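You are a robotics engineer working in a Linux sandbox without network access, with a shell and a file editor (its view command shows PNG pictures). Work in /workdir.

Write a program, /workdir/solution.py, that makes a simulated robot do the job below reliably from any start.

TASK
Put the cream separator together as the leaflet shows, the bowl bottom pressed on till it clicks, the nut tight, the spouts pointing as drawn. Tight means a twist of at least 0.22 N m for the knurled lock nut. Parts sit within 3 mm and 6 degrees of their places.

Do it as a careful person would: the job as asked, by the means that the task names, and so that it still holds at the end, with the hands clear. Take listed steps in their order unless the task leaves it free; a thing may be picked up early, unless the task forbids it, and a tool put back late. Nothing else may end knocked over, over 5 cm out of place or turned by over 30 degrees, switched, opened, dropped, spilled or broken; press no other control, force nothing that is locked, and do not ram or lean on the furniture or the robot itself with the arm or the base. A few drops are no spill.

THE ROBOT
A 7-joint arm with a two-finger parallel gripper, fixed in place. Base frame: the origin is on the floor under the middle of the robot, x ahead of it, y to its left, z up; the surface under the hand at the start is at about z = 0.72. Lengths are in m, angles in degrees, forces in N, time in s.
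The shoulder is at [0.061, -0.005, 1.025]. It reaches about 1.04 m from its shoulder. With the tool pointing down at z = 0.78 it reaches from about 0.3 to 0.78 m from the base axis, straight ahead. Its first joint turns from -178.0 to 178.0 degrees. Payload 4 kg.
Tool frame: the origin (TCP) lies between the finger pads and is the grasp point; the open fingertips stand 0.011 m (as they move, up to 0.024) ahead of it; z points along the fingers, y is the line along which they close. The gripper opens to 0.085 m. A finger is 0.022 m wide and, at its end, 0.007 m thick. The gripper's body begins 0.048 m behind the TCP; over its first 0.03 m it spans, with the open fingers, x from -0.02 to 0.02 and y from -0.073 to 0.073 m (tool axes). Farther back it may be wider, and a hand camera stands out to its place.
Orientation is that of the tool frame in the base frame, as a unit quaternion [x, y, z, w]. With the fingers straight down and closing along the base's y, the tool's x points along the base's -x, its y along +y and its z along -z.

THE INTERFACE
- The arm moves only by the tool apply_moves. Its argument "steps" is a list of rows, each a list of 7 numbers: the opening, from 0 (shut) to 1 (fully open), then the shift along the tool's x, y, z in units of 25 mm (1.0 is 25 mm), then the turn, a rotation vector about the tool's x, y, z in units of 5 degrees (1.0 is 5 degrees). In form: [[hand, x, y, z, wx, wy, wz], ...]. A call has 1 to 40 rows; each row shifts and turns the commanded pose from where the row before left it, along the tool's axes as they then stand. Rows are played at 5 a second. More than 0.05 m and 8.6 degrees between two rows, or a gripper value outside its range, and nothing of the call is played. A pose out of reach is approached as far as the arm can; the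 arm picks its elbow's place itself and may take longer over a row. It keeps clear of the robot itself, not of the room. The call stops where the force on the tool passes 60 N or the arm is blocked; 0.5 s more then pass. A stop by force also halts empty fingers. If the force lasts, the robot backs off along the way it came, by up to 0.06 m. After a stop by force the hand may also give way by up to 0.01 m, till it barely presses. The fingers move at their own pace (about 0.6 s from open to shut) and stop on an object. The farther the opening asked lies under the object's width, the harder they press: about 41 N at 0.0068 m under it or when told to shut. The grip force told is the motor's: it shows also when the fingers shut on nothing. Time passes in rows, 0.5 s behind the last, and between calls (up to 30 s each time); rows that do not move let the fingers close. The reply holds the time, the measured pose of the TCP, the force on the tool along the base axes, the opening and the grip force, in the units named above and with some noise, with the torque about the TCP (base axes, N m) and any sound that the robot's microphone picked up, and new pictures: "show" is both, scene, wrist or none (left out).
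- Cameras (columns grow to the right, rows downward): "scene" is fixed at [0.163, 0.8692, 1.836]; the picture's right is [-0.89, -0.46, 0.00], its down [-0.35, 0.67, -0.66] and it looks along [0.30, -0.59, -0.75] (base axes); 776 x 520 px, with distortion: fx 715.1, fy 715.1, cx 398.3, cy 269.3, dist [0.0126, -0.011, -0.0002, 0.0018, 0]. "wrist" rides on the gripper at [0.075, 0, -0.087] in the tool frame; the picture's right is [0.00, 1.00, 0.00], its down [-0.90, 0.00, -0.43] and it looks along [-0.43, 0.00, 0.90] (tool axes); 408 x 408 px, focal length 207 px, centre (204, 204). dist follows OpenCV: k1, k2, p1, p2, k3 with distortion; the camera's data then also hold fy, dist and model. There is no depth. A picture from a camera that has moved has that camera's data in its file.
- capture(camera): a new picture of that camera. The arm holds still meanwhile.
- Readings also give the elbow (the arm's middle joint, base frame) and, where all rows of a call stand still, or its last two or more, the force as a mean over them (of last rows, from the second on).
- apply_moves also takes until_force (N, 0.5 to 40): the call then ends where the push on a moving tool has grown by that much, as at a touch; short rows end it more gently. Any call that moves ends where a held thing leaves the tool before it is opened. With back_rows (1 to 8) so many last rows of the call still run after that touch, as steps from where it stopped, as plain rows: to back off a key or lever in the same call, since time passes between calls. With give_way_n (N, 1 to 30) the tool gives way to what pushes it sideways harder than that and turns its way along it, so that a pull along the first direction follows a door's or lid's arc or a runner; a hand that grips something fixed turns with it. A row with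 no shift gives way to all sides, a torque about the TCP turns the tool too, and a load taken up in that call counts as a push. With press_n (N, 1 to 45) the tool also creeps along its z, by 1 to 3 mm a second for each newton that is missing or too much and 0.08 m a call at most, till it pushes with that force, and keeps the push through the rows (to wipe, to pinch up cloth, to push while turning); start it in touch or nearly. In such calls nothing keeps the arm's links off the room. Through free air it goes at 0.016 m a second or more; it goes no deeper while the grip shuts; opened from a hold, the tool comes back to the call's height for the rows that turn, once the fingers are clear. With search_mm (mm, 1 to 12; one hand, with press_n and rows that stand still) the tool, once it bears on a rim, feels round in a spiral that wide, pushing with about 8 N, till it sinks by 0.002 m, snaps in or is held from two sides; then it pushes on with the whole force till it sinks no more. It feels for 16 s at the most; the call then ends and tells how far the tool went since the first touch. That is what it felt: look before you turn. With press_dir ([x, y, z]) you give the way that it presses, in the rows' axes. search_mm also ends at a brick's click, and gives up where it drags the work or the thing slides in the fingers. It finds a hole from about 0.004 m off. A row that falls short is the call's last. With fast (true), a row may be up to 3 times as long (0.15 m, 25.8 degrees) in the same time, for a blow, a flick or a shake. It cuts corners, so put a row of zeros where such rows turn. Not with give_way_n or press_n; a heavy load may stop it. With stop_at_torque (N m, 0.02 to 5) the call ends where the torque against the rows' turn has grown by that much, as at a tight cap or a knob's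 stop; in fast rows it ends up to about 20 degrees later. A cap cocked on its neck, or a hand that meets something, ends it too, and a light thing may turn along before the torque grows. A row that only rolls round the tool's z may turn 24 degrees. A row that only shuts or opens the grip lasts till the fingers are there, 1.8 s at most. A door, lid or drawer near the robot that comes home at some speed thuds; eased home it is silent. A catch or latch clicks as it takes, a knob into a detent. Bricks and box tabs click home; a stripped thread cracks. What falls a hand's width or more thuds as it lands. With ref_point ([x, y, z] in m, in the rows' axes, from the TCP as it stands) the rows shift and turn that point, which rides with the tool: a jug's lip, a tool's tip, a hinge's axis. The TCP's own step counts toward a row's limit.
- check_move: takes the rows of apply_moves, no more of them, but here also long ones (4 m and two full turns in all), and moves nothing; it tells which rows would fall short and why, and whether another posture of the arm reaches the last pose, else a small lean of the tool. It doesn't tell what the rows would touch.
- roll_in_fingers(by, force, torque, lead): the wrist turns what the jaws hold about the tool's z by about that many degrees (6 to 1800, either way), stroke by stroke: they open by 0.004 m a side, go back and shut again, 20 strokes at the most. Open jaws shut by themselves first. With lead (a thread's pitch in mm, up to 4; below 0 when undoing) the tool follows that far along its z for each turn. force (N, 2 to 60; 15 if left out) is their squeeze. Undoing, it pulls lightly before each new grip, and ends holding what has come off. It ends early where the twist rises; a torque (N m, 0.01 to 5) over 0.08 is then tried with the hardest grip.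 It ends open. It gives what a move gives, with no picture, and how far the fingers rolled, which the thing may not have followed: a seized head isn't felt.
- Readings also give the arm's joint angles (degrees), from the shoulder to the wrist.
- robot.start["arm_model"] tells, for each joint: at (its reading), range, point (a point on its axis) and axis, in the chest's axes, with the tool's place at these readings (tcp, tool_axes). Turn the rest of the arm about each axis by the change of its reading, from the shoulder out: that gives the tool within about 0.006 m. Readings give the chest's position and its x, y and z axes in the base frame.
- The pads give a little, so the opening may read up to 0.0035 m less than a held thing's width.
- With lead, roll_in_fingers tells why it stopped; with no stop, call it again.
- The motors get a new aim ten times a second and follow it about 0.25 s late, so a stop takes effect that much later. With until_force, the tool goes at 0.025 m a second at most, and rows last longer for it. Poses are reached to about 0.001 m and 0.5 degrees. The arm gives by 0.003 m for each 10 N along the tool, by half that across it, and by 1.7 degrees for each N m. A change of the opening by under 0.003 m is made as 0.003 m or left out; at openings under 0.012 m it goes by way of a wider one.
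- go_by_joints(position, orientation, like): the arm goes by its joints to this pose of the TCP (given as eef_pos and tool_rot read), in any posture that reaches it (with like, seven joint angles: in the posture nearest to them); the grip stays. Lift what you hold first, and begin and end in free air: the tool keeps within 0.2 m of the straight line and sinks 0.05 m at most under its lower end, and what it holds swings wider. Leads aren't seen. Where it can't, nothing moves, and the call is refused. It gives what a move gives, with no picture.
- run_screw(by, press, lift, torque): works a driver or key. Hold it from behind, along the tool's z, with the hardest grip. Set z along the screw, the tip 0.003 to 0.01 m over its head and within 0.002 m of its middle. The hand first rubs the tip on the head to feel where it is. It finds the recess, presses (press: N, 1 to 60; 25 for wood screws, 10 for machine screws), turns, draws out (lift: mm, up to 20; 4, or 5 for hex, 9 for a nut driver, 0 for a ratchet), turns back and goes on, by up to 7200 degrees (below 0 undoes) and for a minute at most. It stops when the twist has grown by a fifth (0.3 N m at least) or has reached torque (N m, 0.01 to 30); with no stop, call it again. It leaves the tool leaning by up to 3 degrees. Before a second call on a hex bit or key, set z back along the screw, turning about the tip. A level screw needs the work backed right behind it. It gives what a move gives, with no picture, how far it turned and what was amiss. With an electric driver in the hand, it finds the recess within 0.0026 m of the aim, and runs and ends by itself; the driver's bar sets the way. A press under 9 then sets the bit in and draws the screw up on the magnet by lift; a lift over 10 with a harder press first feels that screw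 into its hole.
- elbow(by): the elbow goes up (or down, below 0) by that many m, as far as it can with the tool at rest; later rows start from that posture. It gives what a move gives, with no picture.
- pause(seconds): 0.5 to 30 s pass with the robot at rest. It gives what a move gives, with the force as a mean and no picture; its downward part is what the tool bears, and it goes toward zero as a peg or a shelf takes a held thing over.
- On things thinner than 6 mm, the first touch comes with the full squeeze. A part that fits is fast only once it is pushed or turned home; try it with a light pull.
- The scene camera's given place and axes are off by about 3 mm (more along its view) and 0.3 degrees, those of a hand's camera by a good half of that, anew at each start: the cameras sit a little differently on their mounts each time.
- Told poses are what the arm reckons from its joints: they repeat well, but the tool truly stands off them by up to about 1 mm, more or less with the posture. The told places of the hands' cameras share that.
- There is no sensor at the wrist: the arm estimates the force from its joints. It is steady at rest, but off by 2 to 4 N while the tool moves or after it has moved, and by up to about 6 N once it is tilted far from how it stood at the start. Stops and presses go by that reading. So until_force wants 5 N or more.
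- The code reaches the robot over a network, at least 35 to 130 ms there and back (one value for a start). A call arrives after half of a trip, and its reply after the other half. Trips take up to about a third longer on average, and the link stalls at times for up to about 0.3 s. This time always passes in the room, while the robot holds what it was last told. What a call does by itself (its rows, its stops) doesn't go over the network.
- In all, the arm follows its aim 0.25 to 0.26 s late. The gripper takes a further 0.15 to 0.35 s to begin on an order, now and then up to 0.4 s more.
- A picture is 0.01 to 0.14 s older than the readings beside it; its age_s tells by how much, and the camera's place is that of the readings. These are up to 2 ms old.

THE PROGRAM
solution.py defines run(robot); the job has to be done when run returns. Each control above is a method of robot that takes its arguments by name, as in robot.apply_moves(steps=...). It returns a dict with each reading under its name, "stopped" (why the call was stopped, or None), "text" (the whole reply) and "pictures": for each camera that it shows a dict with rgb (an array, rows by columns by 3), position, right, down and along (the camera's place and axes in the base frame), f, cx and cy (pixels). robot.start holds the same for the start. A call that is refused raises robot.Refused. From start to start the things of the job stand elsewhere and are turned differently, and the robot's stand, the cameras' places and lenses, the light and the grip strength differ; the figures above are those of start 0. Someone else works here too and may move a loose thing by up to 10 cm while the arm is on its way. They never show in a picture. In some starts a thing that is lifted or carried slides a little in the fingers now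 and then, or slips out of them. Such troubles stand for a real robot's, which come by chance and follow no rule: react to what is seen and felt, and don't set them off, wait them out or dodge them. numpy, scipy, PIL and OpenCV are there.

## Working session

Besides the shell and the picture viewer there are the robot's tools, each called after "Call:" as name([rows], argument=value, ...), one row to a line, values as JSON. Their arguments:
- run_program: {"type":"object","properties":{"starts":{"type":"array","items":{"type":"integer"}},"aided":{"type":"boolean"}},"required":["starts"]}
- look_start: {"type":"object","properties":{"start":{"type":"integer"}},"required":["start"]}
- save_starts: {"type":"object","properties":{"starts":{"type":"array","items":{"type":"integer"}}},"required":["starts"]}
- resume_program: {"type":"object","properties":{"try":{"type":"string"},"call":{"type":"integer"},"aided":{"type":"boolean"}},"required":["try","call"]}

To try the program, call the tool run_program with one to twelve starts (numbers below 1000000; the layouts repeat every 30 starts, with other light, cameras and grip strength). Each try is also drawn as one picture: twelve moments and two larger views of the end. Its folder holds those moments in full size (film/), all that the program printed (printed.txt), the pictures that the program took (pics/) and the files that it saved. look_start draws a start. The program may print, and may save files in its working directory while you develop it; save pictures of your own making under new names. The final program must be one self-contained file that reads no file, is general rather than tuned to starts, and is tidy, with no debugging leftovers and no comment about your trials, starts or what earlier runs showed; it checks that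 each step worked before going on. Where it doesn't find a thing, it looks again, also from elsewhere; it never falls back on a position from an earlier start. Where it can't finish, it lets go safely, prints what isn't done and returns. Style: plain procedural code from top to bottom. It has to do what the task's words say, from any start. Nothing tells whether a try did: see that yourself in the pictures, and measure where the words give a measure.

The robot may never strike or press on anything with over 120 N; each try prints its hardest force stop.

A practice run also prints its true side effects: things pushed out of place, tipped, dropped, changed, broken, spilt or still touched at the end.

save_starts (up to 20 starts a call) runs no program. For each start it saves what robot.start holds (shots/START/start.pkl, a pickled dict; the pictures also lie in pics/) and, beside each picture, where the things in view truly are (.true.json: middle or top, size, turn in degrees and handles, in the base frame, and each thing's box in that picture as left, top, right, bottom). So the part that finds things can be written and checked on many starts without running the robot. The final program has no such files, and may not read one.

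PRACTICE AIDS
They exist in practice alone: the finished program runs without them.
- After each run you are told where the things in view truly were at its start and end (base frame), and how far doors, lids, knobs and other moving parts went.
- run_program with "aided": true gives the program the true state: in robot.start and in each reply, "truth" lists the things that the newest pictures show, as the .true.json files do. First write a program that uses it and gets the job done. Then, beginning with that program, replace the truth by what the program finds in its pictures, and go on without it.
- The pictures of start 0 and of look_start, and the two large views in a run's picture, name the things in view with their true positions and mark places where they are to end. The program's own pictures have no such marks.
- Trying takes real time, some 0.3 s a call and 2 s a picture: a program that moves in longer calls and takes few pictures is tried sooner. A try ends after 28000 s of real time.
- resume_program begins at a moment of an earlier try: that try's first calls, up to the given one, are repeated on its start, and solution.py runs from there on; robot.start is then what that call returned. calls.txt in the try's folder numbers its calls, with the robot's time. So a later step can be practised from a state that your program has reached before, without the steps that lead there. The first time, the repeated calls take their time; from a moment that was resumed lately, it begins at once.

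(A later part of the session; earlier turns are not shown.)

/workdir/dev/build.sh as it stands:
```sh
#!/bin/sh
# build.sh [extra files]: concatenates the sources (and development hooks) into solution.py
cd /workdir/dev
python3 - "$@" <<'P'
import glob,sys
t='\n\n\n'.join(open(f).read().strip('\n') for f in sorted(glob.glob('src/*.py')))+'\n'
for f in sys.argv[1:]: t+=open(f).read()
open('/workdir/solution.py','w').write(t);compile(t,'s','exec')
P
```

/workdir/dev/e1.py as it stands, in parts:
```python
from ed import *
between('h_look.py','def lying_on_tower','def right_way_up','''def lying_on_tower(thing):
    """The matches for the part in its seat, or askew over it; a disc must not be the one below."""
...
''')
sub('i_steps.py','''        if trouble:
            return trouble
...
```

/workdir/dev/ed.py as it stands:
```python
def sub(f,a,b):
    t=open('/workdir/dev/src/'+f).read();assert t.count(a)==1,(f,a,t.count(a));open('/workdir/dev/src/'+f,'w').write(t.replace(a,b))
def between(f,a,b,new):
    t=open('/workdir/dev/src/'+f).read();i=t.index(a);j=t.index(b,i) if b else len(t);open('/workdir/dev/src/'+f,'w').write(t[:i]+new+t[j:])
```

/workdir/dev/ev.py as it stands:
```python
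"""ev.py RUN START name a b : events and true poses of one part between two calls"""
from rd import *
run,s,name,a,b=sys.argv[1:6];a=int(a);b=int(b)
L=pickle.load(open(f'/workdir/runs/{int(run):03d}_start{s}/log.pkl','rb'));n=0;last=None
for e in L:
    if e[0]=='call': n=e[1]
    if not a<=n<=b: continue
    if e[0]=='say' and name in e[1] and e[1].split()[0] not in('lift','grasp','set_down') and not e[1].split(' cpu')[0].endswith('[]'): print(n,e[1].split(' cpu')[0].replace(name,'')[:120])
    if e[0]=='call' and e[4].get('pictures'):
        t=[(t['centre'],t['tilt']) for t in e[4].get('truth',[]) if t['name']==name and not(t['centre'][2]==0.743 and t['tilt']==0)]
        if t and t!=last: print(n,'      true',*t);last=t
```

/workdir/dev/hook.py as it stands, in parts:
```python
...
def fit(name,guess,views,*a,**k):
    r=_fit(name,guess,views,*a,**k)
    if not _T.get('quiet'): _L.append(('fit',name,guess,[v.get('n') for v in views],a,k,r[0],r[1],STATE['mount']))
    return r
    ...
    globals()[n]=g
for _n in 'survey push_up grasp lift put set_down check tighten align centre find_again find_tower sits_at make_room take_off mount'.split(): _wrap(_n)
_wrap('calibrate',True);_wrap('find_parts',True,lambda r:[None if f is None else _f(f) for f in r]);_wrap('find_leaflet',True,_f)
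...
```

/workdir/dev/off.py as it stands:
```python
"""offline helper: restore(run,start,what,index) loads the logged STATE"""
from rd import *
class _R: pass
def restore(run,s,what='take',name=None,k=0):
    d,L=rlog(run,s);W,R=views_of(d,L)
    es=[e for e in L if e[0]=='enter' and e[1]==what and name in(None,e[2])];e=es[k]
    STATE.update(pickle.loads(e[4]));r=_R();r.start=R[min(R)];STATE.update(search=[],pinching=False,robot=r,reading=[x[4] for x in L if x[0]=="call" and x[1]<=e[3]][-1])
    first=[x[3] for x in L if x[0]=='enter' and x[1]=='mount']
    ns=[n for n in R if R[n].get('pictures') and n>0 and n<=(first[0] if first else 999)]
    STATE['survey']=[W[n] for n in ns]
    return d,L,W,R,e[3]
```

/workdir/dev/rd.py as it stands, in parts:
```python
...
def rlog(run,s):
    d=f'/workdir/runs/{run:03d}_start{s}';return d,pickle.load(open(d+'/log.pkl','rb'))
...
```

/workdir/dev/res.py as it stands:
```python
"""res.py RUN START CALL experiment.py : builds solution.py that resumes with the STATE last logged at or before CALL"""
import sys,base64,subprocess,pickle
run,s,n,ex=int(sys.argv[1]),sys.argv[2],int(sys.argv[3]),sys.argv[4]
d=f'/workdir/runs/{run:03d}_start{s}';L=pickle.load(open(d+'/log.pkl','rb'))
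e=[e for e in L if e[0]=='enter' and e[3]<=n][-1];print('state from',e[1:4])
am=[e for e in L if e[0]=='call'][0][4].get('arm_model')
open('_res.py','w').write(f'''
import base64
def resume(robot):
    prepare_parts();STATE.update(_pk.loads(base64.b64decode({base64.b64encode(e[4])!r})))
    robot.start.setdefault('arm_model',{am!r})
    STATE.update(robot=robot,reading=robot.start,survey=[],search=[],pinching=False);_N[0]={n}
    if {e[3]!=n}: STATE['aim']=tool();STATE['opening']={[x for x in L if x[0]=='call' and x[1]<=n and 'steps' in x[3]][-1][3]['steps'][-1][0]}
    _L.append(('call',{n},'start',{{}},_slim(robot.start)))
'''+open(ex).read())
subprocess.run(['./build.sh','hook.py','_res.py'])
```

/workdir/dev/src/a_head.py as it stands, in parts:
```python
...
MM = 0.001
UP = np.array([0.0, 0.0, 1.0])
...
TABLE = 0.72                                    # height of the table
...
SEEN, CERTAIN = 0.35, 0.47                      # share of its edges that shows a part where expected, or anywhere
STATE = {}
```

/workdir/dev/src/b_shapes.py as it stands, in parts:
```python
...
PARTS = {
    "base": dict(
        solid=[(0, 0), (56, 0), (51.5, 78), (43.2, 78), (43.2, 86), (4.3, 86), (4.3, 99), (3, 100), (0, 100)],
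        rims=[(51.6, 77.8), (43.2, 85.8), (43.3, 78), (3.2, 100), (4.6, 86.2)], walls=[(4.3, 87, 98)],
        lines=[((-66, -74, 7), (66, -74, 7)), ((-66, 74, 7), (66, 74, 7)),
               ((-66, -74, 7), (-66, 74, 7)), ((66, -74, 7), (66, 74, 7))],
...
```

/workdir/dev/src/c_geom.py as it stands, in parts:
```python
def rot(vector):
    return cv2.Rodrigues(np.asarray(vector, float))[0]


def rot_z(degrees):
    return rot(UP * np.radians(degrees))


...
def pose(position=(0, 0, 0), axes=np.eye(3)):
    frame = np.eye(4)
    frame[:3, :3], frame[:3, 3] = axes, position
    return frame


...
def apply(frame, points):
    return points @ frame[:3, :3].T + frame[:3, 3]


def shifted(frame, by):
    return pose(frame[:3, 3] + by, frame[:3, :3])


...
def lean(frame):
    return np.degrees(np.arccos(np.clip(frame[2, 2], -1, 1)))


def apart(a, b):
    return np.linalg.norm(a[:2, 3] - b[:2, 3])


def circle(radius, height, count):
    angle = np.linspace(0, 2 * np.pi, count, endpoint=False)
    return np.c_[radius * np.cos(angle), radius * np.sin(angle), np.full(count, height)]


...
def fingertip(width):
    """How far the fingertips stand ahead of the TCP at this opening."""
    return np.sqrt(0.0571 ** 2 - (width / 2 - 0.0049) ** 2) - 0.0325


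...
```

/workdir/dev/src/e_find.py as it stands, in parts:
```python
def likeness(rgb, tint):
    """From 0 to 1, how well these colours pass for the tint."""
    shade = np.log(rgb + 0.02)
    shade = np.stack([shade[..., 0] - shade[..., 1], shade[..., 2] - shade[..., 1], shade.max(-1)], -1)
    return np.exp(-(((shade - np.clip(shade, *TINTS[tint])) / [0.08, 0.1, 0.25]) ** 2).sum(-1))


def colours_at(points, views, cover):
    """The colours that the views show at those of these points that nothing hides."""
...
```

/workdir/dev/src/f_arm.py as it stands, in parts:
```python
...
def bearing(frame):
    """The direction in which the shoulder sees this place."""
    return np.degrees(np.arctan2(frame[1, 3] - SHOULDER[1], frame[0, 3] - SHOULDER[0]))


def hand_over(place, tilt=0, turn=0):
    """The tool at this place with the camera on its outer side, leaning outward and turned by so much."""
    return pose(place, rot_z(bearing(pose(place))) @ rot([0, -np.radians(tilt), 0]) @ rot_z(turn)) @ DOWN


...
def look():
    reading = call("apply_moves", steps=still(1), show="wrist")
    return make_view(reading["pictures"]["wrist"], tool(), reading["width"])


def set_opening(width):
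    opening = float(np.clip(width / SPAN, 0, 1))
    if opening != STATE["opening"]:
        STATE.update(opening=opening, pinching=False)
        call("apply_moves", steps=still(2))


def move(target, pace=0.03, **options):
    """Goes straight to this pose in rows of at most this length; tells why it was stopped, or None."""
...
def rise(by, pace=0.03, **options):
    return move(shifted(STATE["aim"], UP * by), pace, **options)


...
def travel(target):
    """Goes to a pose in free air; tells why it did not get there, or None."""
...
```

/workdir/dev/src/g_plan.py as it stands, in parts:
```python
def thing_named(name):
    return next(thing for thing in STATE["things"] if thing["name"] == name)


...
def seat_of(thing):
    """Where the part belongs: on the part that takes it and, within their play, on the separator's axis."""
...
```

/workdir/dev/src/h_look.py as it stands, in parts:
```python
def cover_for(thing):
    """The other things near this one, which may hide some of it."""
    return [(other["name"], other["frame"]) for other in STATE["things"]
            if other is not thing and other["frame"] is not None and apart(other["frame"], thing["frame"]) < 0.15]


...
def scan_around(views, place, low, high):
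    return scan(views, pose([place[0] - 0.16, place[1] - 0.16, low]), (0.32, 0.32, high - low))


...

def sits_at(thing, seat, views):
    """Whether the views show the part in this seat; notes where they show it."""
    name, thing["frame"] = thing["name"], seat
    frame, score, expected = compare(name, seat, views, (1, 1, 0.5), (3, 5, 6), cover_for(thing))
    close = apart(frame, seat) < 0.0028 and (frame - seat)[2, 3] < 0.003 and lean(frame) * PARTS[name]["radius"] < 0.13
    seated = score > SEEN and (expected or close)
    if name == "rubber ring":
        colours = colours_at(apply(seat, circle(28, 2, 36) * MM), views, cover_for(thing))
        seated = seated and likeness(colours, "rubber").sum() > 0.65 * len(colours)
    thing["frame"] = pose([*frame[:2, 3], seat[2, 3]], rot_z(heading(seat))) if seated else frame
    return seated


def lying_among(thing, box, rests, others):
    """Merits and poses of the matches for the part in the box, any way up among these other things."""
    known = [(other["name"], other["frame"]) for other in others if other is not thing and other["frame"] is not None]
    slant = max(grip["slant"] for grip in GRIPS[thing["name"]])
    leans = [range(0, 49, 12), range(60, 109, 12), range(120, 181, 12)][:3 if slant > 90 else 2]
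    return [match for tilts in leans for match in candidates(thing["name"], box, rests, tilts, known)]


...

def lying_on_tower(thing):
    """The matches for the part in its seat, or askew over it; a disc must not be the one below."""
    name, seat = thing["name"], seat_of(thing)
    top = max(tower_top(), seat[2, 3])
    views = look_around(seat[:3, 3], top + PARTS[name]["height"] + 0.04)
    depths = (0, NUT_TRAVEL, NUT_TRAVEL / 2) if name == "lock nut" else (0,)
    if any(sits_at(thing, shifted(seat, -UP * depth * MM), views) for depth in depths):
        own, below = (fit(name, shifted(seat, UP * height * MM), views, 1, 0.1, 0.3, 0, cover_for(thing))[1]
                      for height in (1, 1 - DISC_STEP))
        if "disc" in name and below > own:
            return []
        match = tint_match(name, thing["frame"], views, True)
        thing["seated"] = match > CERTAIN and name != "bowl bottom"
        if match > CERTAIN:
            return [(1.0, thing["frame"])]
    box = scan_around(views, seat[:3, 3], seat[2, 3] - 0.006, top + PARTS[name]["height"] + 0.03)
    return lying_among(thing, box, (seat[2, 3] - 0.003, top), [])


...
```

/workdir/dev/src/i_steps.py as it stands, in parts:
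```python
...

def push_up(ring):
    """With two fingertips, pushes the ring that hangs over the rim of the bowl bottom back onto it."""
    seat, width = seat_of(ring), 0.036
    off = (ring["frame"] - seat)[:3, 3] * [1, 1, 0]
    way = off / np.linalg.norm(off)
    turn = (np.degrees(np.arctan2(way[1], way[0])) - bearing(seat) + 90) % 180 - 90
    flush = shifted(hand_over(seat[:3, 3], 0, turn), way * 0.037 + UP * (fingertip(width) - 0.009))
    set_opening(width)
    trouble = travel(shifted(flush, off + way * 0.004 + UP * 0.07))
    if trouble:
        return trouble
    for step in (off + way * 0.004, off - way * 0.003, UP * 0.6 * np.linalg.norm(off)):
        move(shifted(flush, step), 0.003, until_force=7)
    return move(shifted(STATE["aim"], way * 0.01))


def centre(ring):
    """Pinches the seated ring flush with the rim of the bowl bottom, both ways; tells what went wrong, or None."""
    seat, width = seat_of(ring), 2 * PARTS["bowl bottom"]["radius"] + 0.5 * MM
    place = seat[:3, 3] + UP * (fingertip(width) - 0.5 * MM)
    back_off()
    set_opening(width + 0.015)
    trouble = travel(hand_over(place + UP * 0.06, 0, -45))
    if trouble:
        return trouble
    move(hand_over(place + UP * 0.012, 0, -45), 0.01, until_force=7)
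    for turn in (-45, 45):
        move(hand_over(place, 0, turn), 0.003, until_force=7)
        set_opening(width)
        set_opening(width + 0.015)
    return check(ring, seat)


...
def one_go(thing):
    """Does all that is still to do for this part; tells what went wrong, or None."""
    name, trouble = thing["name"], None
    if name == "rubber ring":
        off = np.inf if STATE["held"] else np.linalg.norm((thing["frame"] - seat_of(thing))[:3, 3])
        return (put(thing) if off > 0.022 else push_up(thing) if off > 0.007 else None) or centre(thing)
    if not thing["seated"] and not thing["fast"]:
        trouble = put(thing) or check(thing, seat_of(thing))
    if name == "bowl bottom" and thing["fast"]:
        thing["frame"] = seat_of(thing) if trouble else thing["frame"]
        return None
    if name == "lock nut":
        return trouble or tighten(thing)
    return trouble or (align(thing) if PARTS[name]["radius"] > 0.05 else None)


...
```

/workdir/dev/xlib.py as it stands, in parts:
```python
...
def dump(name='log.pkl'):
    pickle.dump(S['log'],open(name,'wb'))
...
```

Call:
run_program(starts=[0,3,4,5,7,8], aided=true)

```text
start 0: the program ran to its end; ended at 330 s after 158 calls; force stops 0; side effects: none; picture: runs/041_start0/film.png
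truly, at the start (base frame, m): separator base middle [0.58, -0.085, 0.77], turned -90.0 degrees; rubber ring middle [0.429, 0.169, 0.737], turned -89.0 degrees; cone disc middle [0.427, 0.25, 0.743], turned -89.0 degrees; cone disc middle [0.511, 0.09, 0.743], turned -89.0 degrees; cone disc middle [0.51, 0.171, 0.743], turned -89.0 degrees; cone disc middle [0.508, 0.252, 0.743], turned -89.0 degrees; cone disc middle [0.593, 0.091, 0.743], turned -89.0 degrees; cone disc middle [0.592, 0.172, 0.743], turned -89.0 degrees; top disc middle [0.574, 0.395, 0.731], turned 178.0 degrees; bowl hood middle [0.674, 0.093, 0.75], turned -89.0 degrees; skim milk spout middle [0.491, -0.276, 0.765], turned -85.0 degrees; cream spout middle [0.5, -0.507, 0.741], turned 175.0 degrees; float chamber middle [0.664, -0.261, 0.744], turned -85.0 degrees; float middle [0.667, 0.304, 0.735], turned 106.0 degrees; milk tank middle [0.713, -0.496, 0.766], turned -173.0 degrees; tap pin middle [0.466, 0.322, 0.776], turned -89.0 degrees
truly, at the end (base frame, m): separator base middle [0.58, -0.085, 0.77], turned -90.0 degrees; rubber ring middle [0.58, -0.084, 0.818], turned -173.0 degrees; cone disc middle [0.427, 0.25, 0.743], turned -89.0 degrees; cone disc middle [0.511, 0.09, 0.743], turned -89.0 degrees; cone disc middle [0.51, 0.171, 0.743], turned -89.0 degrees; cone disc middle [0.508, 0.252, 0.743], turned -89.0 degrees; cone disc middle [0.593, 0.091, 0.743], turned -89.0 degrees; cone disc middle [0.592, 0.172, 0.743], turned -89.0 degrees; top disc middle [0.574, 0.395, 0.731], turned 178.0 degrees; bowl hood middle [0.674, 0.093, 0.75], turned -89.0 degrees; skim milk spout middle [0.491, -0.276, 0.765], turned -85.0 degrees; cream spout middle [0.5, -0.507, 0.741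], turned 175.0 degrees; float chamber middle [0.664, -0.261, 0.744], turned -85.0 degrees; float middle [0.667, 0.304, 0.735], turned 106.0 degrees; milk tank middle [0.713, -0.496, 0.766], turned -173.0 degrees; tap pin middle [0.466, 0.322, 0.776], turned -89.0 degrees
dropped by 15
rubber ring: it is not in the hand
rubber ring: it does not sit right
Not done: cone disc, cone disc, cone disc, cone disc, cone disc, cone disc, top disc, bowl hood, lock nut, skim milk spout, cream spout, float chamber, float, milk tank, tap pin (enough).

start 3: the program ran to its end; ended at 514 s after 262 calls; force stops 0; side effects: none; picture: runs/041_start3/film.png
truly, at the start (base frame, m): separator base middle [0.53, 0.065, 0.77], turned -90.0 degrees; rubber ring middle [0.362, 0.322, 0.737], turned -87.0 degrees; cone disc middle [0.358, 0.403, 0.743], turned -87.0 degrees; cone disc middle [0.447, 0.245, 0.743], turned -87.0 degrees; cone disc middle [0.443, 0.326, 0.743], turned -87.0 degrees; cone disc middle [0.439, 0.407, 0.743], turned -87.0 degrees; cone disc middle [0.529, 0.249, 0.743], turned -87.0 degrees; cone disc middle [0.525, 0.33, 0.743], turned -87.0 degrees; top disc middle [0.596, 0.505, 0.738], turned 149.0 degrees; bowl hood middle [0.61, 0.253, 0.75], turned -87.0 degrees; skim milk spout middle [0.449, -0.152, 0.765], turned -92.0 degrees; cream spout middle [0.389, -0.411, 0.74], turned -67.0 degrees; float chamber middle [0.76, -0.033, 0.737], turned -60.0 degrees; float middle [0.636, 0.365, 0.735], turned -51.0 degrees; milk tank middle [0.619, -0.335, 0.768], turned 165.0 degrees; tap pin middle [0.395, 0.476, 0.776], turned -87.0 degrees
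truly, at the end (base frame, m): separator base middle [0.53, 0.065, 0.77], turned -90.0 degrees; rubber ring middle [0.523, 0.07, 0.82], turned 168.0 degrees; cone disc middle [0.358, 0.403, 0.743], turned -87.0 degrees; cone disc middle [0.447, 0.245, 0.743], turned -87.0 degrees; cone disc middle [0.443, 0.326, 0.743], turned -87.0 degrees; cone disc middle [0.439, 0.407, 0.743], turned -87.0 degrees; cone disc middle [0.529, 0.249, 0.743], turned -87.0 degrees; cone disc middle [0.525, 0.33, 0.743], turned -87.0 degrees; top disc middle [0.596, 0.505, 0.738], turned 149.0 degrees; bowl hood middle [0.61, 0.253, 0.75], turned -87.0 degrees; skim milk spout middle [0.449, -0.152, 0.765], turned -92.0 degrees; cream spout middle [0.389, -0.411, 0.74], turned -67.0 degrees; float chamber middle [0.76, -0.033, 0.737], turned -60.0 degrees; float middle [0.636, 0.365, 0.735], turned -51.0 degrees; milk tank middle [0.619, -0.335, 0.768], turned 165.0 degrees; tap pin middle [0.395, 0.476, 0.776], turned -87.0 degrees
dropped by 16
rubber ring: it is not in the hand
rubber ring: it does not sit right
rubber ring: it does not sit right
rubber ring: it does not sit right
rubber ring: it does not sit right
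gave up
Not done: cone disc, cone disc, cone disc, cone disc, cone disc, cone disc, top disc, bowl hood, lock nut, skim milk spout, cream spout, float chamber, float, milk tank, tap pin (enough).

start 4: the program ran to its end; ended at 1809 s after 623 calls; force stops 0; side effects: none; picture: runs/041_start4/film.png
truly, at the start (base frame, m): separator base middle [0.63, 0.115, 0.77], turned -90.0 degrees; rubber ring middle [0.478, 0.378, 0.737], turned -90.0 degrees; cone disc middle [0.478, 0.459, 0.743], turned -90.0 degrees; cone disc middle [0.559, 0.297, 0.743], turned -90.0 degrees; cone disc middle [0.559, 0.378, 0.743], turned -90.0 degrees; cone disc middle [0.559, 0.459, 0.743], turned -90.0 degrees; cone disc middle [0.641, 0.297, 0.743], turned -90.0 degrees; cone disc middle [0.641, 0.378, 0.743], turned -90.0 degrees; top disc middle [0.455, 0.598, 0.731], turned -162.0 degrees; bowl hood middle [0.722, 0.297, 0.75], turned -90.0 degrees; skim milk spout middle [0.535, -0.065, 0.765], turned -88.0 degrees; cream spout middle [0.513, -0.271, 0.741], turned 176.0 degrees; float chamber middle [0.708, -0.059, 0.744], turned -88.0 degrees; float middle [0.72, 0.412, 0.735], turned -50.0 degrees; milk tank middle [0.723, -0.318, 0.767], turned 79.0 degrees; tap pin middle [0.518, 0.53, 0.776], turned -90.0 degrees
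truly, at the end (base frame, m): separator base middle [0.63, 0.115, 0.77], turned -90.0 degrees; cone disc middle [0.478, 0.459, 0.743], turned -90.0 degrees; cone disc middle [0.559, 0.297, 0.743], turned -90.0 degrees; cone disc middle [0.559, 0.378, 0.743], turned -90.0 degrees; cone disc middle [0.559, 0.459, 0.743], turned -90.0 degrees; cone disc middle [0.641, 0.297, 0.743], turned -90.0 degrees; cone disc middle [0.641, 0.378, 0.743], turned -90.0 degrees; top disc middle [0.455, 0.598, 0.731], turned -162.0 degrees; bowl hood middle [0.722, 0.297, 0.75], turned -90.0 degrees; skim milk spout middle [0.535, -0.065, 0.765], turned -88.0 degrees; cream spout middle [0.513, -0.271, 0.741], turned 176.0 degrees; float middle [0.72, 0.412, 0.735], turned -50.0 degrees; milk tank middle [0.682, -0.235, 0.768], turned 42.0 degrees; tap pin middle [0.518, 0.53, 0.776], turned -90.0 degrees; knurled lock nut middle [0.581, 0.641, 0.726], turned 103.0 degrees; green draining board middle [0.6, 0.405, 0.736], turned -90.0 degrees
dropped by 16
rubber ring: it is not in the hand
rubber ring: there is no way to grip it
rubber ring: there is no way to grip it
rubber ring: there is no way to grip it
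rubber ring: there is no way to grip it
gave up
Not done: cone disc, cone disc, cone disc, cone disc, cone disc, cone disc, top disc, bowl hood, lock nut, skim milk spout, cream spout, float chamber, float, milk tank, tap pin (enough).

start 5: the program ran to its end; ended at 560 s after 275 calls; force stops 0; side effects: none; picture: runs/041_start5/film.png
truly, at the start (base frame, m): separator base middle [0.58, -0.035, 0.77], turned -90.0 degrees; rubber ring middle [0.428, 0.228, 0.737], turned -90.0 degrees; cone disc middle [0.428, 0.309, 0.743], turned -90.0 degrees; cone disc middle [0.509, 0.147, 0.743], turned -90.0 degrees; cone disc middle [0.509, 0.228, 0.743], turned -90.0 degrees; cone disc middle [0.509, 0.309, 0.743], turned -90.0 degrees; cone disc middle [0.591, 0.147, 0.743], turned -90.0 degrees; cone disc middle [0.591, 0.228, 0.743], turned -90.0 degrees; top disc middle [0.57, 0.393, 0.738], turned 161.0 degrees; bowl hood middle [0.672, 0.147, 0.75], turned -90.0 degrees; skim milk spout middle [0.473, -0.258, 0.765], turned -82.0 degrees; cream spout middle [0.417, -0.489, 0.741], turned -9.0 degrees; float chamber middle [0.781, -0.152, 0.737], turned 1.0 degrees; float middle [0.709, 0.373, 0.735], turned 122.0 degrees; milk tank middle [0.612, -0.438, 0.768], turned -6.0 degrees; tap pin middle [0.468, 0.38, 0.776], turned -90.0 degrees
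truly, at the end (base frame, m): separator base middle [0.58, -0.035, 0.77], turned -90.0 degrees; rubber ring middle [0.572, -0.044, 0.82], turned 150.0 degrees; cone disc middle [0.428, 0.309, 0.743], turned -90.0 degrees; cone disc middle [0.509, 0.147, 0.743], turned -90.0 degrees; cone disc middle [0.509, 0.228, 0.743], turned -90.0 degrees; cone disc middle [0.509, 0.309, 0.743], turned -90.0 degrees; cone disc middle [0.591, 0.147, 0.743], turned -90.0 degrees; cone disc middle [0.591, 0.228, 0.743], turned -90.0 degrees; top disc middle [0.57, 0.393, 0.738], turned 161.0 degrees; bowl hood middle [0.672, 0.147, 0.75], turned -90.0 degrees; skim milk spout middle [0.473, -0.258, 0.765], turned -82.0 degrees; cream spout middle [0.417, -0.489, 0.741], turned -9.0 degrees; float chamber middle [0.781, -0.152, 0.737], turned 1.0 degrees; float middle [0.709, 0.373, 0.735], turned 123.0 degrees; milk tank middle [0.612, -0.438, 0.768], turned -6.0 degrees; tap pin middle [0.468, 0.38, 0.776], turned -90.0 degrees
dropped by 16
rubber ring: it is not in the hand
rubber ring: it does not sit right
rubber ring: it does not sit right
rubber ring: it does not sit right
rubber ring: it does not sit right
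gave up
Not done: cone disc, cone disc, cone disc, cone disc, cone disc, cone disc, top disc, bowl hood, lock nut, skim milk spout, cream spout, float chamber, float, milk tank, tap pin (enough).

start 7: the program ran to its end; ended at 313 s after 151 calls; force stops 0; side effects: none; picture: runs/041_start7/film.png
truly, at the start (base frame, m): separator base middle [0.58, 0.115, 0.77], turned -90.0 degrees; rubber ring middle [0.428, 0.378, 0.737], turned -90.0 degrees; cone disc middle [0.428, 0.459, 0.743], turned -90.0 degrees; cone disc middle [0.509, 0.297, 0.743], turned -90.0 degrees; cone disc middle [0.509, 0.378, 0.743], turned -90.0 degrees; cone disc middle [0.509, 0.459, 0.743], turned -90.0 degrees; cone disc middle [0.591, 0.297, 0.743], turned -90.0 degrees; cone disc middle [0.591, 0.378, 0.743], turned -90.0 degrees; top disc middle [0.451, 0.608, 0.731], turned 40.0 degrees; bowl hood middle [0.654, 0.544, 0.75], turned -88.0 degrees; skim milk spout middle [0.465, -0.108, 0.765], turned -85.0 degrees; cream spout middle [0.422, -0.291, 0.741], turned -8.0 degrees; float chamber middle [0.764, 0.084, 0.737], turned 96.0 degrees; float middle [0.709, 0.419, 0.735], turned 0.0 degrees; milk tank middle [0.673, -0.314, 0.768], turned -165.0 degrees; tap pin middle [0.468, 0.53, 0.776], turned -90.0 degrees
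truly, at the end (base frame, m): separator base middle [0.579, 0.117, 0.77], turned -90.0 degrees; rubber ring middle [0.579, 0.118, 0.818], turned -166.0 degrees; cone disc middle [0.428, 0.459, 0.743], turned -90.0 degrees; cone disc middle [0.509, 0.297, 0.743], turned -90.0 degrees; cone disc middle [0.509, 0.378, 0.743], turned -90.0 degrees; cone disc middle [0.509, 0.459, 0.743], turned -90.0 degrees; cone disc middle [0.591, 0.297, 0.743], turned -90.0 degrees; cone disc middle [0.591, 0.378, 0.743], turned -90.0 degrees; top disc middle [0.451, 0.608, 0.731], turned 40.0 degrees; bowl hood middle [0.654, 0.544, 0.75], turned -88.0 degrees; skim milk spout middle [0.465, -0.108, 0.765], turned -85.0 degrees; cream spout middle [0.422, -0.291, 0.741], turned -8.0 degrees; float chamber middle [0.764, 0.084, 0.737], turned 96.0 degrees; float middle [0.709, 0.419, 0.735], turned 0.0 degrees; milk tank middle [0.673, -0.314, 0.768], turned -165.0 degrees; tap pin middle [0.468, 0.53, 0.776], turned -90.0 degrees
dropped by 14
rubber ring: it is not in the hand
rubber ring: it does not sit right
Not done: cone disc, cone disc, cone disc, cone disc, cone disc, cone disc, top disc, bowl hood, lock nut, skim milk spout, cream spout, float chamber, float, milk tank, tap pin (enough).

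start 8: the program ran to its end; ended at 305 s after 148 calls; force stops 0; side effects: none; picture: runs/041_start8/film.png
truly, at the start (base frame, m): separator base middle [0.53, 0.065, 0.77], turned -90.0 degrees; rubber ring middle [0.383, 0.331, 0.737], turned -88.0 degrees; cone disc middle [0.38, 0.412, 0.743], turned -88.0 degrees; cone disc middle [0.467, 0.254, 0.743], turned -88.0 degrees; cone disc middle [0.464, 0.335, 0.743], turned -88.0 degrees; cone disc middle [0.461, 0.416, 0.743], turned -88.0 degrees; cone disc middle [0.549, 0.257, 0.743], turned -88.0 degrees; cone disc middle [0.546, 0.338, 0.743], turned -88.0 degrees; top disc middle [0.66, 0.453, 0.738], turned -130.0 degrees; bowl hood middle [0.37, 0.05, 0.743], turned 22.0 degrees; skim milk spout middle [0.445, -0.121, 0.765], turned -89.0 degrees; cream spout middle [0.418, -0.274, 0.741], turned -179.0 degrees; float chamber middle [0.618, -0.117, 0.744], turned -89.0 degrees; float middle [0.495, 0.519, 0.735], turned 89.0 degrees; milk tank middle [0.628, -0.311, 0.768], turned -171.0 degrees; tap pin middle [0.417, 0.485, 0.776], turned -88.0 degrees
truly, at the end (base frame, m): separator base middle [0.531, 0.064, 0.77], turned -90.0 degrees; rubber ring middle [0.53, 0.064, 0.818], turned -179.0 degrees; cone disc middle [0.38, 0.412, 0.743], turned -88.0 degrees; cone disc middle [0.467, 0.254, 0.743], turned -88.0 degrees; cone disc middle [0.464, 0.335, 0.743], turned -88.0 degrees; cone disc middle [0.461, 0.416, 0.743], turned -88.0 degrees; cone disc middle [0.549, 0.257, 0.743], turned -88.0 degrees; cone disc middle [0.546, 0.338, 0.743], turned -88.0 degrees; top disc middle [0.66, 0.453, 0.738], turned -130.0 degrees; bowl hood middle [0.37, 0.05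, 0.743], turned 22.0 degrees; skim milk spout middle [0.445, -0.121, 0.765], turned -89.0 degrees; cream spout middle [0.418, -0.274, 0.741], turned -179.0 degrees; float chamber middle [0.618, -0.117, 0.744], turned -89.0 degrees; float middle [0.495, 0.519, 0.735], turned 89.0 degrees; milk tank middle [0.628, -0.311, 0.768], turned -171.0 degrees; tap pin middle [0.417, 0.485, 0.776], turned -88.0 degrees
dropped by 12
rubber ring: it is not in the hand
rubber ring: it does not sit right
Not done: cone disc, cone disc, cone disc, cone disc, cone disc, cone disc, top disc, bowl hood, lock nut, skim milk spout, cream spout, float chamber, float, milk tank, tap pin (enough).
```

```bash
cd /workdir/dev; python3 - <<'P'
from rd import *
for s in (0,3,5,7,8):
    d,L=rlog(41,s);print('==',s);k=0;on=False;n=0
    for e in L:
        if e[0]=='enter' and e[1]=='push_up':
            k+=1;on=k<=2;st=pickle.loads(e[4]);T={t['name']:t['frame'] for t in st['things']};b=T['bowl bottom'][:3,3];off=(T['rubber ring'][:3,3]-b)*[1,1,0];w=off/np.linalg.norm(off)
            if on: print(' push',e[3],'off',round(np.linalg.norm(off)*1000,1),'lean',round(lean(T['rubber ring'])))
        if e[0]=='say' and e[1].startswith('push_up'): on=False
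        if on and e[0]=='call' and e[2]=='apply_moves' and 'until_force' in e[3]:
            r=e[4];p=np.array(r['eef_pos'])-b
            print('   r%.1f tip z%.1f'%(p@w*1000,(r['eef_pos'][2]-TABLE-fingertip(r['width']))*1000),'F',round(np.array(r['ft_force'])@w),round(r['ft_force'][2]),(r['stopped'] or '')[:30])
P
python3 ev.py 41 4 "rubber ring" 60 125 | grep -E "true|candidates" | cut -c1-150 | head; python3 ev.py 40 5 "rubber ring" 60 104 | grep -E "true|candidates" | cut -c1-150 | head -8
```

```text
== 0
 push 80 off 14.5 lean 20
   r55.6 tip z88.0 F -1 1 
   r48.3 tip z87.4 F -1 0 
   r37.0 tip z96.7 F 1 1 
 push 135 off 11.6 lean 19
   r52.8 tip z87.4 F 0 3 
   r45.3 tip z88.4 F 1 1 
   r39.3 tip z95.6 F 4 2 
== 3
 push 80 off 14.3 lean 23
   r55.3 tip z87.2 F 3 2 
   r48.4 tip z88.0 F 2 0 
   r36.3 tip z97.0 F 3 0 
 push 125 off 14.1 lean 23
   r55.0 tip z88.2 F 2 0 
   r47.8 tip z88.1 F 1 0 
   r38.9 tip z96.6 F 6 0 
== 5
 push 80 off 15.2 lean 20
   r56.5 tip z87.4 F 2 -1 
   r49.2 tip z88.2 F 1 0 
   r37.2 tip z97.3 F 0 1 
 push 125 off 10.0 lean 11
   r51.1 tip z87.1 F 0 1 
   r44.2 tip z87.4 F 1 0 
   r42.6 tip z91.9 F 6 1 
   r42.4 tip z92.2 F 1 0 stopped in row 2: the force on
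== 7
 push 81 off 13.5 lean 19
   r54.5 tip z87.8 F 0 -1 
   r47.9 tip z88.0 F -1 0 
   r36.9 tip z96.1 F -1 0 
 push 128 off 11.7 lean 14
   r52.7 tip z87.8 F -2 -1 
   r45.9 tip z87.9 F -2 0 
   r41.0 tip z93.0 F -1 -1 stopped in row 4: the force on
== 8
 push 80 off 11.0 lean 22
   r52.1 tip z87.8 F 0 2 
   r45.0 tip z88.1 F 2 0 
   r42.1 tip z93.3 F 8 -1 
   r41.5 tip z94.2 F 14 -1 
 push 127 off 9.3 lean 15
   r50.4 tip z87.6 F 1 1 
   r43.6 tip z88.4 F 1 1 
   r37.3 tip z93.5 F 2 -1 
67       true ([0.617, 0.111, 0.82], 23)
81 candidates  -> [(0.4, '(621.8,112.9,823.1)l27.7h0'), (0.29, '(595.3,102.4,887.3)l39.9h-0'), (0.27, '(609.4,31.2,898.4)l3
81 candidates  -> [(0.29, '(624.6,165.6,895.2)l63.1h2'), (0.28, '(751.4,243.2,843.7)l85.2h-0'), (0.27, '(552.2,99.0,910.3)l
89 candidates  -> [(0.38, '(485.9,3.2,748.4)l109.4h5'), (0.34, '(496.3,3.4,747.9)l109.5h6'), (0.31, '(615.7,8.8,748.2)l112.
105 candidates  -> [(0.35, '(407.4,-128.2,741.3)l51.3h179'), (0.31, '(615.2,26.1,750.4)l48.6h179'), (0.26, '(604.5,26.3,751.
105 candidates  -> [(0.59, '(397.6,-247.7,746.7)l109.8h-179'), (0.55, '(692.8,136.2,755.1)l89.0h180'), (0.52, '(399.0,-257.0
111 candidates  -> [(0.37, '(451.4,-215.0,749.0)l83.7h2'), (0.36, '(450.7,-195.4,749.3)l83.8h2'), (0.36, '(448.7,-132.3,749.
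119 candidates  -> [(0.29, '(643.9,24.8,751.7)l49.6h1'), (0.28, '(672.1,24.4,746.2)l47.5h2'), (0.26, '(724.2,23.8,741.8)l55.
119 candidates  -> [(0.42, '(563.3,88.5,750.3)l97.9h2'), (0.36, '(575.3,10.2,747.6)l118.1h-0'), (0.34, '(619.9,11.8,749.4)l1
66       true ([0.59, -0.029, 0.819], 22)
80 candidates  -> [(0.42, '(585.8,-30.3,823.9)l26.3h1'), (0.29, '(628.3,-37.7,881.1)l66.6h-0'), (0.25, '(548.1,-29.6,874.2)
80 candidates  -> [(0.44, '(430.7,-23.1,907.9)l116.3h-0'), (0.35, '(697.1,-145.2,850.2)l93.9h-1'), (0.28, '(504.4,-31.9,879
88 candidates  -> [(0.32, '(644.3,9.6,749.5)l94.5h-1'), (0.31, '(532.4,-61.8,766.8)l90.4h1'), (0.31, '(618.4,-161.7,747.9)l
104 candidates  -> [(0.35, '(358.8,529.9,749.5)l50.8h-178'), (0.31, '(357.6,388.6,742.2)l49.5h-180'), (0.3, '(356.2,371.4,74
104 candidates  -> [(0.88, '(358.0,-46.7,777.1)l110.5h-180'), (0.82, '(357.8,-31.8,776.8)l110.7h-180'), (0.78, '(360.5,3.9,7
```

```bash
cd /workdir/dev; cat > x7.py <<'P'

def tr_ring():
    rise(0.06);travel(hand_over(seat_of(thing_named('rubber ring'))[:3,3]+UP*0.13));look()
    T={t['name']:t for t in STATE['reading']['truth']}
    r,b=T['rubber ring'],T['separator base']
    off=(np.array(r['centre'])-b['centre'])*[1,1,0]
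    print('   ring off',round(np.linalg.norm(off)*1000,1),'tilt',r['tilt'],'z',r['centre'][2],'base',b['centre'])
    return off
def tongs(off,shut,out,up,to=0):
    seat=seat_of(thing_named('rubber ring'));way=off/np.linalg.norm(off)
    turn=(np.degrees(np.arctan2(way[1],way[0]))-bearing(seat)+90)%180-90
    flush=shifted(hand_over(seat[:3,3],0,turn),way*out+UP*(fingertip(shut)+0.0005))
    set_opening(0.075);travel(shifted(flush,off+UP*0.07))
    a=move(shifted(flush,off),0.003,until_force=7);set_opening(shut);w=STATE['reading']['width'];g=STATE['reading']['gripper_force']
    move(shifted(flush,off+UP*up),0.002);b=move(shifted(flush,UP*up+way*to),0.002,until_force=7)
    set_opening(0.075);print('tongs',shut,out,up,to,'w',w,g,a,b)
def pusher(off,width,rise_by):
    seat=seat_of(thing_named('rubber ring'));way=off/np.linalg.norm(off)
    turn=(np.degrees(np.arctan2(way[1],way[0]))-bearing(seat)+90)%180-90
    flush=shifted(hand_over(seat[:3,3],0,turn),way*(np.sqrt(0.0313**2-width**2/4)+0.0112)+UP*(fingertip(width)-0.009))
    set_opening(width);travel(shifted(flush,off+way*0.004+UP*0.07));r=[]
    for step in (off+way*0.004,off-way*0.003,UP*rise_by): r.append(move(shifted(flush,step),0.002,until_force=7))
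    move(shifted(STATE['aim'],way*0.01));print('pusher',width,rise_by,[bool(x) for x in r])
def run(robot):
    resume(robot)
    try:
        off=tr_ring()
        for f,a in VAR:
            if np.linalg.norm(off)<0.007:
                ang=np.random.uniform(0,7);w=np.array([np.cos(ang),np.sin(ang),0])
                tongs(w*1e-4,0.058,0,0.012,0.014);off=tr_ring()
            if np.linalg.norm(off)>=0.007: f(off,*a);off=tr_ring()
    finally: _pk.dump(_L,open('log.pkl','wb'))
VAR=[(tongs,(0.058,0.006,0.006)),(pusher,(0.05,0.012)),(tongs,(0.056,0.008,0.008)),(pusher,(0.046,0.012)),(tongs,(0.058,0.006,0.006)),(pusher,(0.05,0.012))]
P
python3 res.py 41 3 80 x7.py
```

```text
state from ('push_up', 'rubber ring', 80)
```

Call:
resume_program(try="041_start3", call=80, aided=true)

```text
start 3: the program ran to its end; ended at 352 s after 90 calls; force stops 0; side effects: none; picture: runs/042_start3/film.png
truly, at the start (base frame, m): separator base middle [0.53, 0.065, 0.77], turned -90.0 degrees; rubber ring middle [0.362, 0.322, 0.737], turned -87.0 degrees; cone disc middle [0.358, 0.403, 0.743], turned -87.0 degrees; cone disc middle [0.447, 0.245, 0.743], turned -87.0 degrees; cone disc middle [0.443, 0.326, 0.743], turned -87.0 degrees; cone disc middle [0.439, 0.407, 0.743], turned -87.0 degrees; cone disc middle [0.529, 0.249, 0.743], turned -87.0 degrees; cone disc middle [0.525, 0.33, 0.743], turned -87.0 degrees; top disc middle [0.596, 0.505, 0.738], turned 149.0 degrees; bowl hood middle [0.61, 0.253, 0.75], turned -87.0 degrees; skim milk spout middle [0.449, -0.152, 0.765], turned -92.0 degrees; cream spout middle [0.389, -0.411, 0.74], turned -67.0 degrees; float chamber middle [0.76, -0.033, 0.737], turned -60.0 degrees; float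 middle [0.636, 0.365, 0.735], turned -51.0 degrees; milk tank middle [0.619, -0.335, 0.768], turned 165.0 degrees; tap pin middle [0.395, 0.476, 0.776], turned -87.0 degrees
truly, at the end (base frame, m): separator base middle [0.53, 0.065, 0.77], turned -90.0 degrees; rubber ring middle [0.525, 0.071, 0.82], turned -165.0 degrees; cone disc middle [0.358, 0.403, 0.743], turned -87.0 degrees; cone disc middle [0.447, 0.245, 0.743], turned -87.0 degrees; cone disc middle [0.443, 0.326, 0.743], turned -87.0 degrees; cone disc middle [0.439, 0.407, 0.743], turned -87.0 degrees; cone disc middle [0.529, 0.249, 0.743], turned -87.0 degrees; cone disc middle [0.525, 0.33, 0.743], turned -87.0 degrees; top disc middle [0.596, 0.505, 0.738], turned 149.0 degrees; bowl hood middle [0.61, 0.253, 0.75], turned -87.0 degrees; skim milk spout middle [0.449, -0.152, 0.765], turned -92.0 degrees; cream spout middle [0.389, -0.411, 0.74], turned -67.0 degrees; float chamber middle [0.76, -0.033, 0.737], turned -60.0 degrees; float middle [0.636, 0.365, 0.735], turned -51.0 degrees; milk tank middle [0.619, -0.335, 0.768], turned 165.0 degrees; tap pin middle [0.395, 0.476, 0.776], turned -87.0 degrees
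   ring off 14.9 tilt 23 z 0.82 base [0.53, 0.065, 0.77]
tongs 0.058 0.006 0.006 0 w 0.0604 9.1 None stopped in row 8: the force on the tool changed by as much as was asked; the commanded pose now lies on the row's line, as far along as the tool got
   ring off 6.3 tilt 5 z 0.82 base [0.53, 0.065, 0.77]
tongs 0.058 0 0.012 0.014 w 0.0588 3.6 None None
   ring off 3.2 tilt 2 z 0.819 base [0.53, 0.065, 0.77]
tongs 0.058 0 0.012 0.014 w 0.0608 9.5 None None
   ring off 15.0 tilt 23 z 0.82 base [0.53, 0.065, 0.77]
tongs 0.056 0.008 0.008 0 w 0.0604 17.0 None stopped in row 8: the force on the tool changed by as much as was asked; the commanded pose now lies on the row's line, as far along as the tool got
   ring off 4.0 tilt 3 z 0.82 base [0.53, 0.065, 0.77]
tongs 0.058 0 0.012 0.014 w 0.0584 0.1 None None
   ring off 14.9 tilt 23 z 0.82 base [0.53, 0.065, 0.77]
pusher 0.046 0.012 [False, False, False]
   ring off 9.2 tilt 13 z 0.82 base [0.53, 0.065, 0.77]
tongs 0.058 0.006 0.006 0 w 0.0608 12.1 None None
   ring off 1.4 tilt 0 z 0.818 base [0.53, 0.065, 0.77]
tongs 0.058 0 0.012 0.014 w 0.0608 12.0 None None
   ring off 12.8 tilt 22 z 0.82 base [0.53, 0.065, 0.77]
pusher 0.05 0.012 [False, False, True]
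   ring off 7.8 tilt 10 z 0.82 base [0.53, 0.065, 0.77]
```

```bash
cd /workdir/dev; python3 - <<'P'
from ed import sub,between
s=open('src/i_steps.py').read()
a=s.index('def push_up(ring):');b=s.index('def centre(ring):')
s=s[:a]+'''def unhook(ring):
    """Lifts the ring that hangs over the rim of the bowl bottom back onto it, held lightly from outside."""
    seat, width = seat_of(ring), 2 * PARTS[ring["name"]]["radius"] - 0.004
    off = (ring["frame"] - seat)[:3, 3] * [1, 1, 0]
    turn = (np.degrees(np.arctan2(off[1], off[0])) - bearing(seat) + 90) % 180 - 90
    home = shifted(hand_over(seat[:3, 3], 0, turn), 0.007 * off / np.linalg.norm(off) + UP * (fingertip(width) + MM / 2))
    set_opening(width + 0.018)
    trouble = travel(shifted(home, off + UP * 0.07))
    if trouble:
        return trouble
    move(shifted(home, off), 0.003, until_force=7)
    set_opening(width)
    rise(0.011, 0.002)
    move(shifted(home, UP * 0.011), 0.002, until_force=7)
    set_opening(width + 0.018)
    return None


'''+s[b:]
open('src/i_steps.py','w').write(s)
sub('i_steps.py','push_up(thing) if off > 0.007','unhook(thing) if off > 0.006')
sub('i_steps.py','''    home = shifted(hand_over(seat[:3, 3], 0, turn), 0.007 * off / np.linalg.norm(off) + UP * (fingertip(width) + MM / 2))
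''','''    home = hand_over(seat[:3, 3] + UP * (fingertip(width) + 0.5 * MM), 0, turn)
    home = shifted(home, 0.007 * off / np.linalg.norm(off))
''')
sub('h_look.py','''    leans = [range(0, 49, 12), range(60, 109, 12), range(120, 181, 12)][:3 if slant > 90 else 2]
''','''    leans = [range(0, 49, 12), range(60, 109, 12), range(120, 181, 12)]
    leans = leans[:1 if thing["name"] == "rubber ring" else 3 if slant > 90 else 2]
''')
sub('h_look.py','''    box = scan_around(views, seat[:3, 3], seat[2, 3] - 0.006, top + PARTS[name]["height"] + 0.03)
    return lying_among(thing, box, (seat[2, 3] - 0.003, top), [])
''','''    low = seat[2, 3] - (0.011 if name == "rubber ring" else 0.003)
    box = scan_around(views, seat[:3, 3], low - 0.003, top + PARTS[name]["height"] + 0.03)
    return lying_among(thing, box, (low, top), [])
''')
P
sed -i "s/'survey push_up /'survey unhook /" hook.py
cat > t41.py <<'P'
from off import *
for s in (0,3,4,5,7,8):
  for k in (0,1):
    try: d,L,W,R,n0=restore(41,s,'find_again','rubber ring',k)
    except IndexError: continue
    ns=[n for n in R if n>n0][4:8];V=[W[n] for n in ns];look_around=lambda *a:V
    lying_on_tower.__globals__['look_around']=look_around
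    th=thing_named('rubber ring');th['frame']=None
    r=sorted(lying_on_tower(th),key=lambda c:-c[0])
    tr=[(t['centre'],t['tilt']) for t in R[ns[-1]]['truth'] if t['name']=='rubber ring']
    print(s,ns,tr,[(round(float(m),2),fmt(f)) for m,f in r[:2]])
P
python3 t41.py
```

```text
0 [74, 76, 78, 80] [([0.591, -0.095, 0.82], 23)] [(0.62, '(590.9,-94.5,819.0) l20.4 h0.7'), (0.26, '(542.9,-81.1,886.4) l37.9 h3.5')]
0 [121, 123, 125, 127] [([0.588, -0.094, 0.819], 22)] [(0.53, '(579.9,-84.4,817.1) l2.9 h-0.3')]
3 [74, 76, 78, 80] [([0.516, 0.07, 0.82], 23)] [(0.64, '(516.3,68.6,818.6) l23.0 h-0.6'), (0.28, '(498.5,56.3,875.6) l17.1 h-1.4')]
3 [119, 121, 123, 125] [([0.518, 0.074, 0.82], 24)] [(0.68, '(518.7,73.0,817.9) l23.1 h-0.0'), (0.29, '(579.1,71.6,882.8) l62.4 h4.5')]
4 [75, 77, 79, 81] [([0.617, 0.111, 0.82], 23)] [(0.67, '(618.0,111.4,816.5) l24.3 h0.1'), (0.28, '(595.5,102.4,887.4) l40.1 h-0.0')]
4 [212, 214, 216, 218] [([0.617, 0.111, 0.82], 23)] []
5 [74, 76, 78, 80] [([0.565, -0.034, 0.82], 23)] [(0.6, '(564.6,-34.0,818.8) l20.9 h0.5'), (0.27, '(580.5,-72.8,873.4) l11.7 h0.1')]
5 [119, 121, 123, 125] [([0.572, -0.04, 0.82], 15)] [(0.67, '(571.3,-39.3,819.4) l11.4 h0.1'), (0.29, '(548.1,-29.3,873.9) l16.0 h-0.4')]
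7 [75, 77, 79, 81] [([0.587, 0.103, 0.82], 23)] [(0.65, '(586.7,103.5,819.2) l19.6 h-0.9'), (0.39, '(453.9,-22.7,839.3) l46.3 h0.2')]
7 [122, 124, 126, 128] [([0.585, 0.107, 0.82], 18)] [(0.76, '(585.3,107.1,819.7) l14.3 h-0.4'), (0.46, '(445.7,-17.4,830.7) l47.1 h0.2')]
8 [74, 76, 78, 80] [([0.524, 0.076, 0.819], 22)] [(0.72, '(523.7,74.9,817.6) l21.9 h0.0'), (0.31, '(531.9,103.6,878.0) l6.3 h-0.0')]
8 [121, 123, 125, 127] [([0.523, 0.072, 0.82], 15)] [(0.73, '(522.8,72.0,819.0) l15.3 h0.1'), (0.31, '(575.7,71.4,883.9) l0.4 h0.0')]
```

```bash
cd /workdir/dev; python3 - <<'P'
from ed import sub,between
sub('h_look.py','''def sits_at(thing, seat, views):''','''def rubber_share(ring, frame, views):
    """The share of a ring at this pose that the views show in the colour of rubber."""
    colours = colours_at(apply(frame, circle(28, 2, 36) * MM), views, cover_for(ring))
    return likeness(colours, "rubber").sum() / max(len(colours), 1)


def sits_at(thing, seat, views):''')
sub('h_look.py','''    seated = score > SEEN and (expected or close)
    if name == "rubber ring":
        colours = colours_at(apply(seat, circle(28, 2, 36) * MM), views, cover_for(thing))
        seated = seated and likeness(colours, "rubber").sum() > 0.65 * len(colours)
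''','''    seated = score > SEEN and (expected or close) and (name != "rubber ring" or rubber_share(thing, seat, views) > 0.65)
''')
sub('h_look.py','''def lying_on_tower(thing):''','''def hanging(ring, views):
    """The matches for the ring around the tube, where it may hang over the rim of the bowl bottom to any side."""
    guesses = [seat_of(ring) @ pose(axes=rot_z(side)) @ pose([off, 0, MM], rot([0, 30 * off, 0]))
               for side in range(0, 360, 30) for off in (0.006, 0.013)]
    fits = [fit(ring["name"], guess, views, 2, 1, 3, 0, cover_for(ring)) for guess in guesses]
    return [(score * rubber_share(ring, frame, views), frame) for frame, score, _ in fits]


def lying_on_tower(thing):''')
P
cat > t41.py <<'P'
from off import *
for s in (0,3,4,5,7,8):
  for k in (0,1,2):
    try: d,L,W,R,n0=restore(41,s,'find_again','rubber ring',k)
    except IndexError: continue
    if s==4 and k: continue
    ns=[n for n in R if n>n0][4:8];V=[W[n] for n in ns]
    th=thing_named('rubber ring');th['frame']=seat_of(th)
    r=sorted(hanging(th,V),key=lambda c:-c[0])
    tr=[(t['centre'],t['tilt']) for t in R[ns[-1]]['truth'] if t['name']=='rubber ring']
    far=[c for c in r if apart(c[1],r[0][1])>0.004]
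    print(s,tr,[(round(float(m),2),round(rubber_share(th,f,V),2),fmt(f)[:26]) for m,f in (r[0],far[0])],'seat',round(rubber_share(th,seat_of(th),V),2))
P
python3 t41.py
```

```text
0 [([0.591, -0.095, 0.82], 23)] [(0.59, np.float64(0.96), '(591.0,-94.5,818.7) l20.1 '), (0.13, np.float64(0.41), '(591.3,-89.8,817.1) l19.8 ')] seat 0.17
0 [([0.588, -0.094, 0.819], 22)] [(0.58, np.float64(0.99), '(588.0,-93.6,818.3) l19.2 '), (0.35, np.float64(0.75), '(585.9,-89.7,819.4) l24.0 ')] seat 0.24
3 [([0.516, 0.07, 0.82], 23)] [(0.62, np.float64(0.97), '(516.3,68.6,818.6) l22.8 h'), (0.2, np.float64(0.65), '(516.2,63.6,816.5) l19.9 h')] seat 0.15
3 [([0.518, 0.074, 0.82], 24)] [(0.63, np.float64(0.96), '(518.7,73.0,818.0) l23.1 h'), (0.12, np.float64(0.48), '(532.4,58.4,819.6) l25.0 h')] seat 0.18
3 [([0.52, 0.069, 0.82], 19)] [(0.63, np.float64(0.99), '(520.5,68.1,818.9) l17.0 h'), (0.22, np.float64(0.54), '(524.5,65.6,818.9) l11.3 h')] seat 0.22
4 [([0.617, 0.111, 0.82], 23)] [(0.63, np.float64(0.99), '(617.3,111.2,818.2) l20.1 '), (0.14, np.float64(0.41), '(623.9,113.1,818.6) l11.6 ')] seat 0.13
5 [([0.565, -0.034, 0.82], 23)] [(0.56, np.float64(0.93), '(564.7,-33.9,818.4) l20.1 '), (0.13, np.float64(0.34), '(579.6,-33.4,817.9) l11.1 ')] seat 0.15
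5 [([0.572, -0.04, 0.82], 15)] [(0.6, np.float64(0.98), '(571.3,-39.1,819.1) l10.9 '), (0.24, np.float64(0.56), '(574.0,-35.3,819.6) l11.6 ')] seat 0.26
5 [([0.571, -0.044, 0.82], 23)] [(0.58, np.float64(0.94), '(571.0,-42.8,818.9) l19.1 '), (0.21, np.float64(0.64), '(574.4,-46.0,817.0) l20.6 ')] seat 0.21
7 [([0.587, 0.103, 0.82], 23)] [(0.56, np.float64(0.9), '(586.8,103.6,818.6) l20.0 '), (0.19, np.float64(0.47), '(583.8,108.4,819.8) l18.7 ')] seat 0.19
7 [([0.585, 0.107, 0.82], 18)] [(0.66, np.float64(0.98), '(585.3,107.1,819.5) l14.3 '), (0.3, np.float64(0.64), '(583.6,111.3,819.4) l14.6 ')] seat 0.35
8 [([0.524, 0.076, 0.819], 22)] [(0.56, np.float64(0.89), '(523.7,74.9,817.6) l21.9 h'), (0.17, np.float64(0.42), '(527.3,65.5,816.0) l8.6 h-')] seat 0.18
8 [([0.523, 0.072, 0.82], 15)] [(0.61, np.float64(0.97), '(522.7,72.0,819.0) l14.7 h'), (0.2, np.float64(0.46), '(527.4,64.7,815.5) l9.0 h-')] seat 0.22
```

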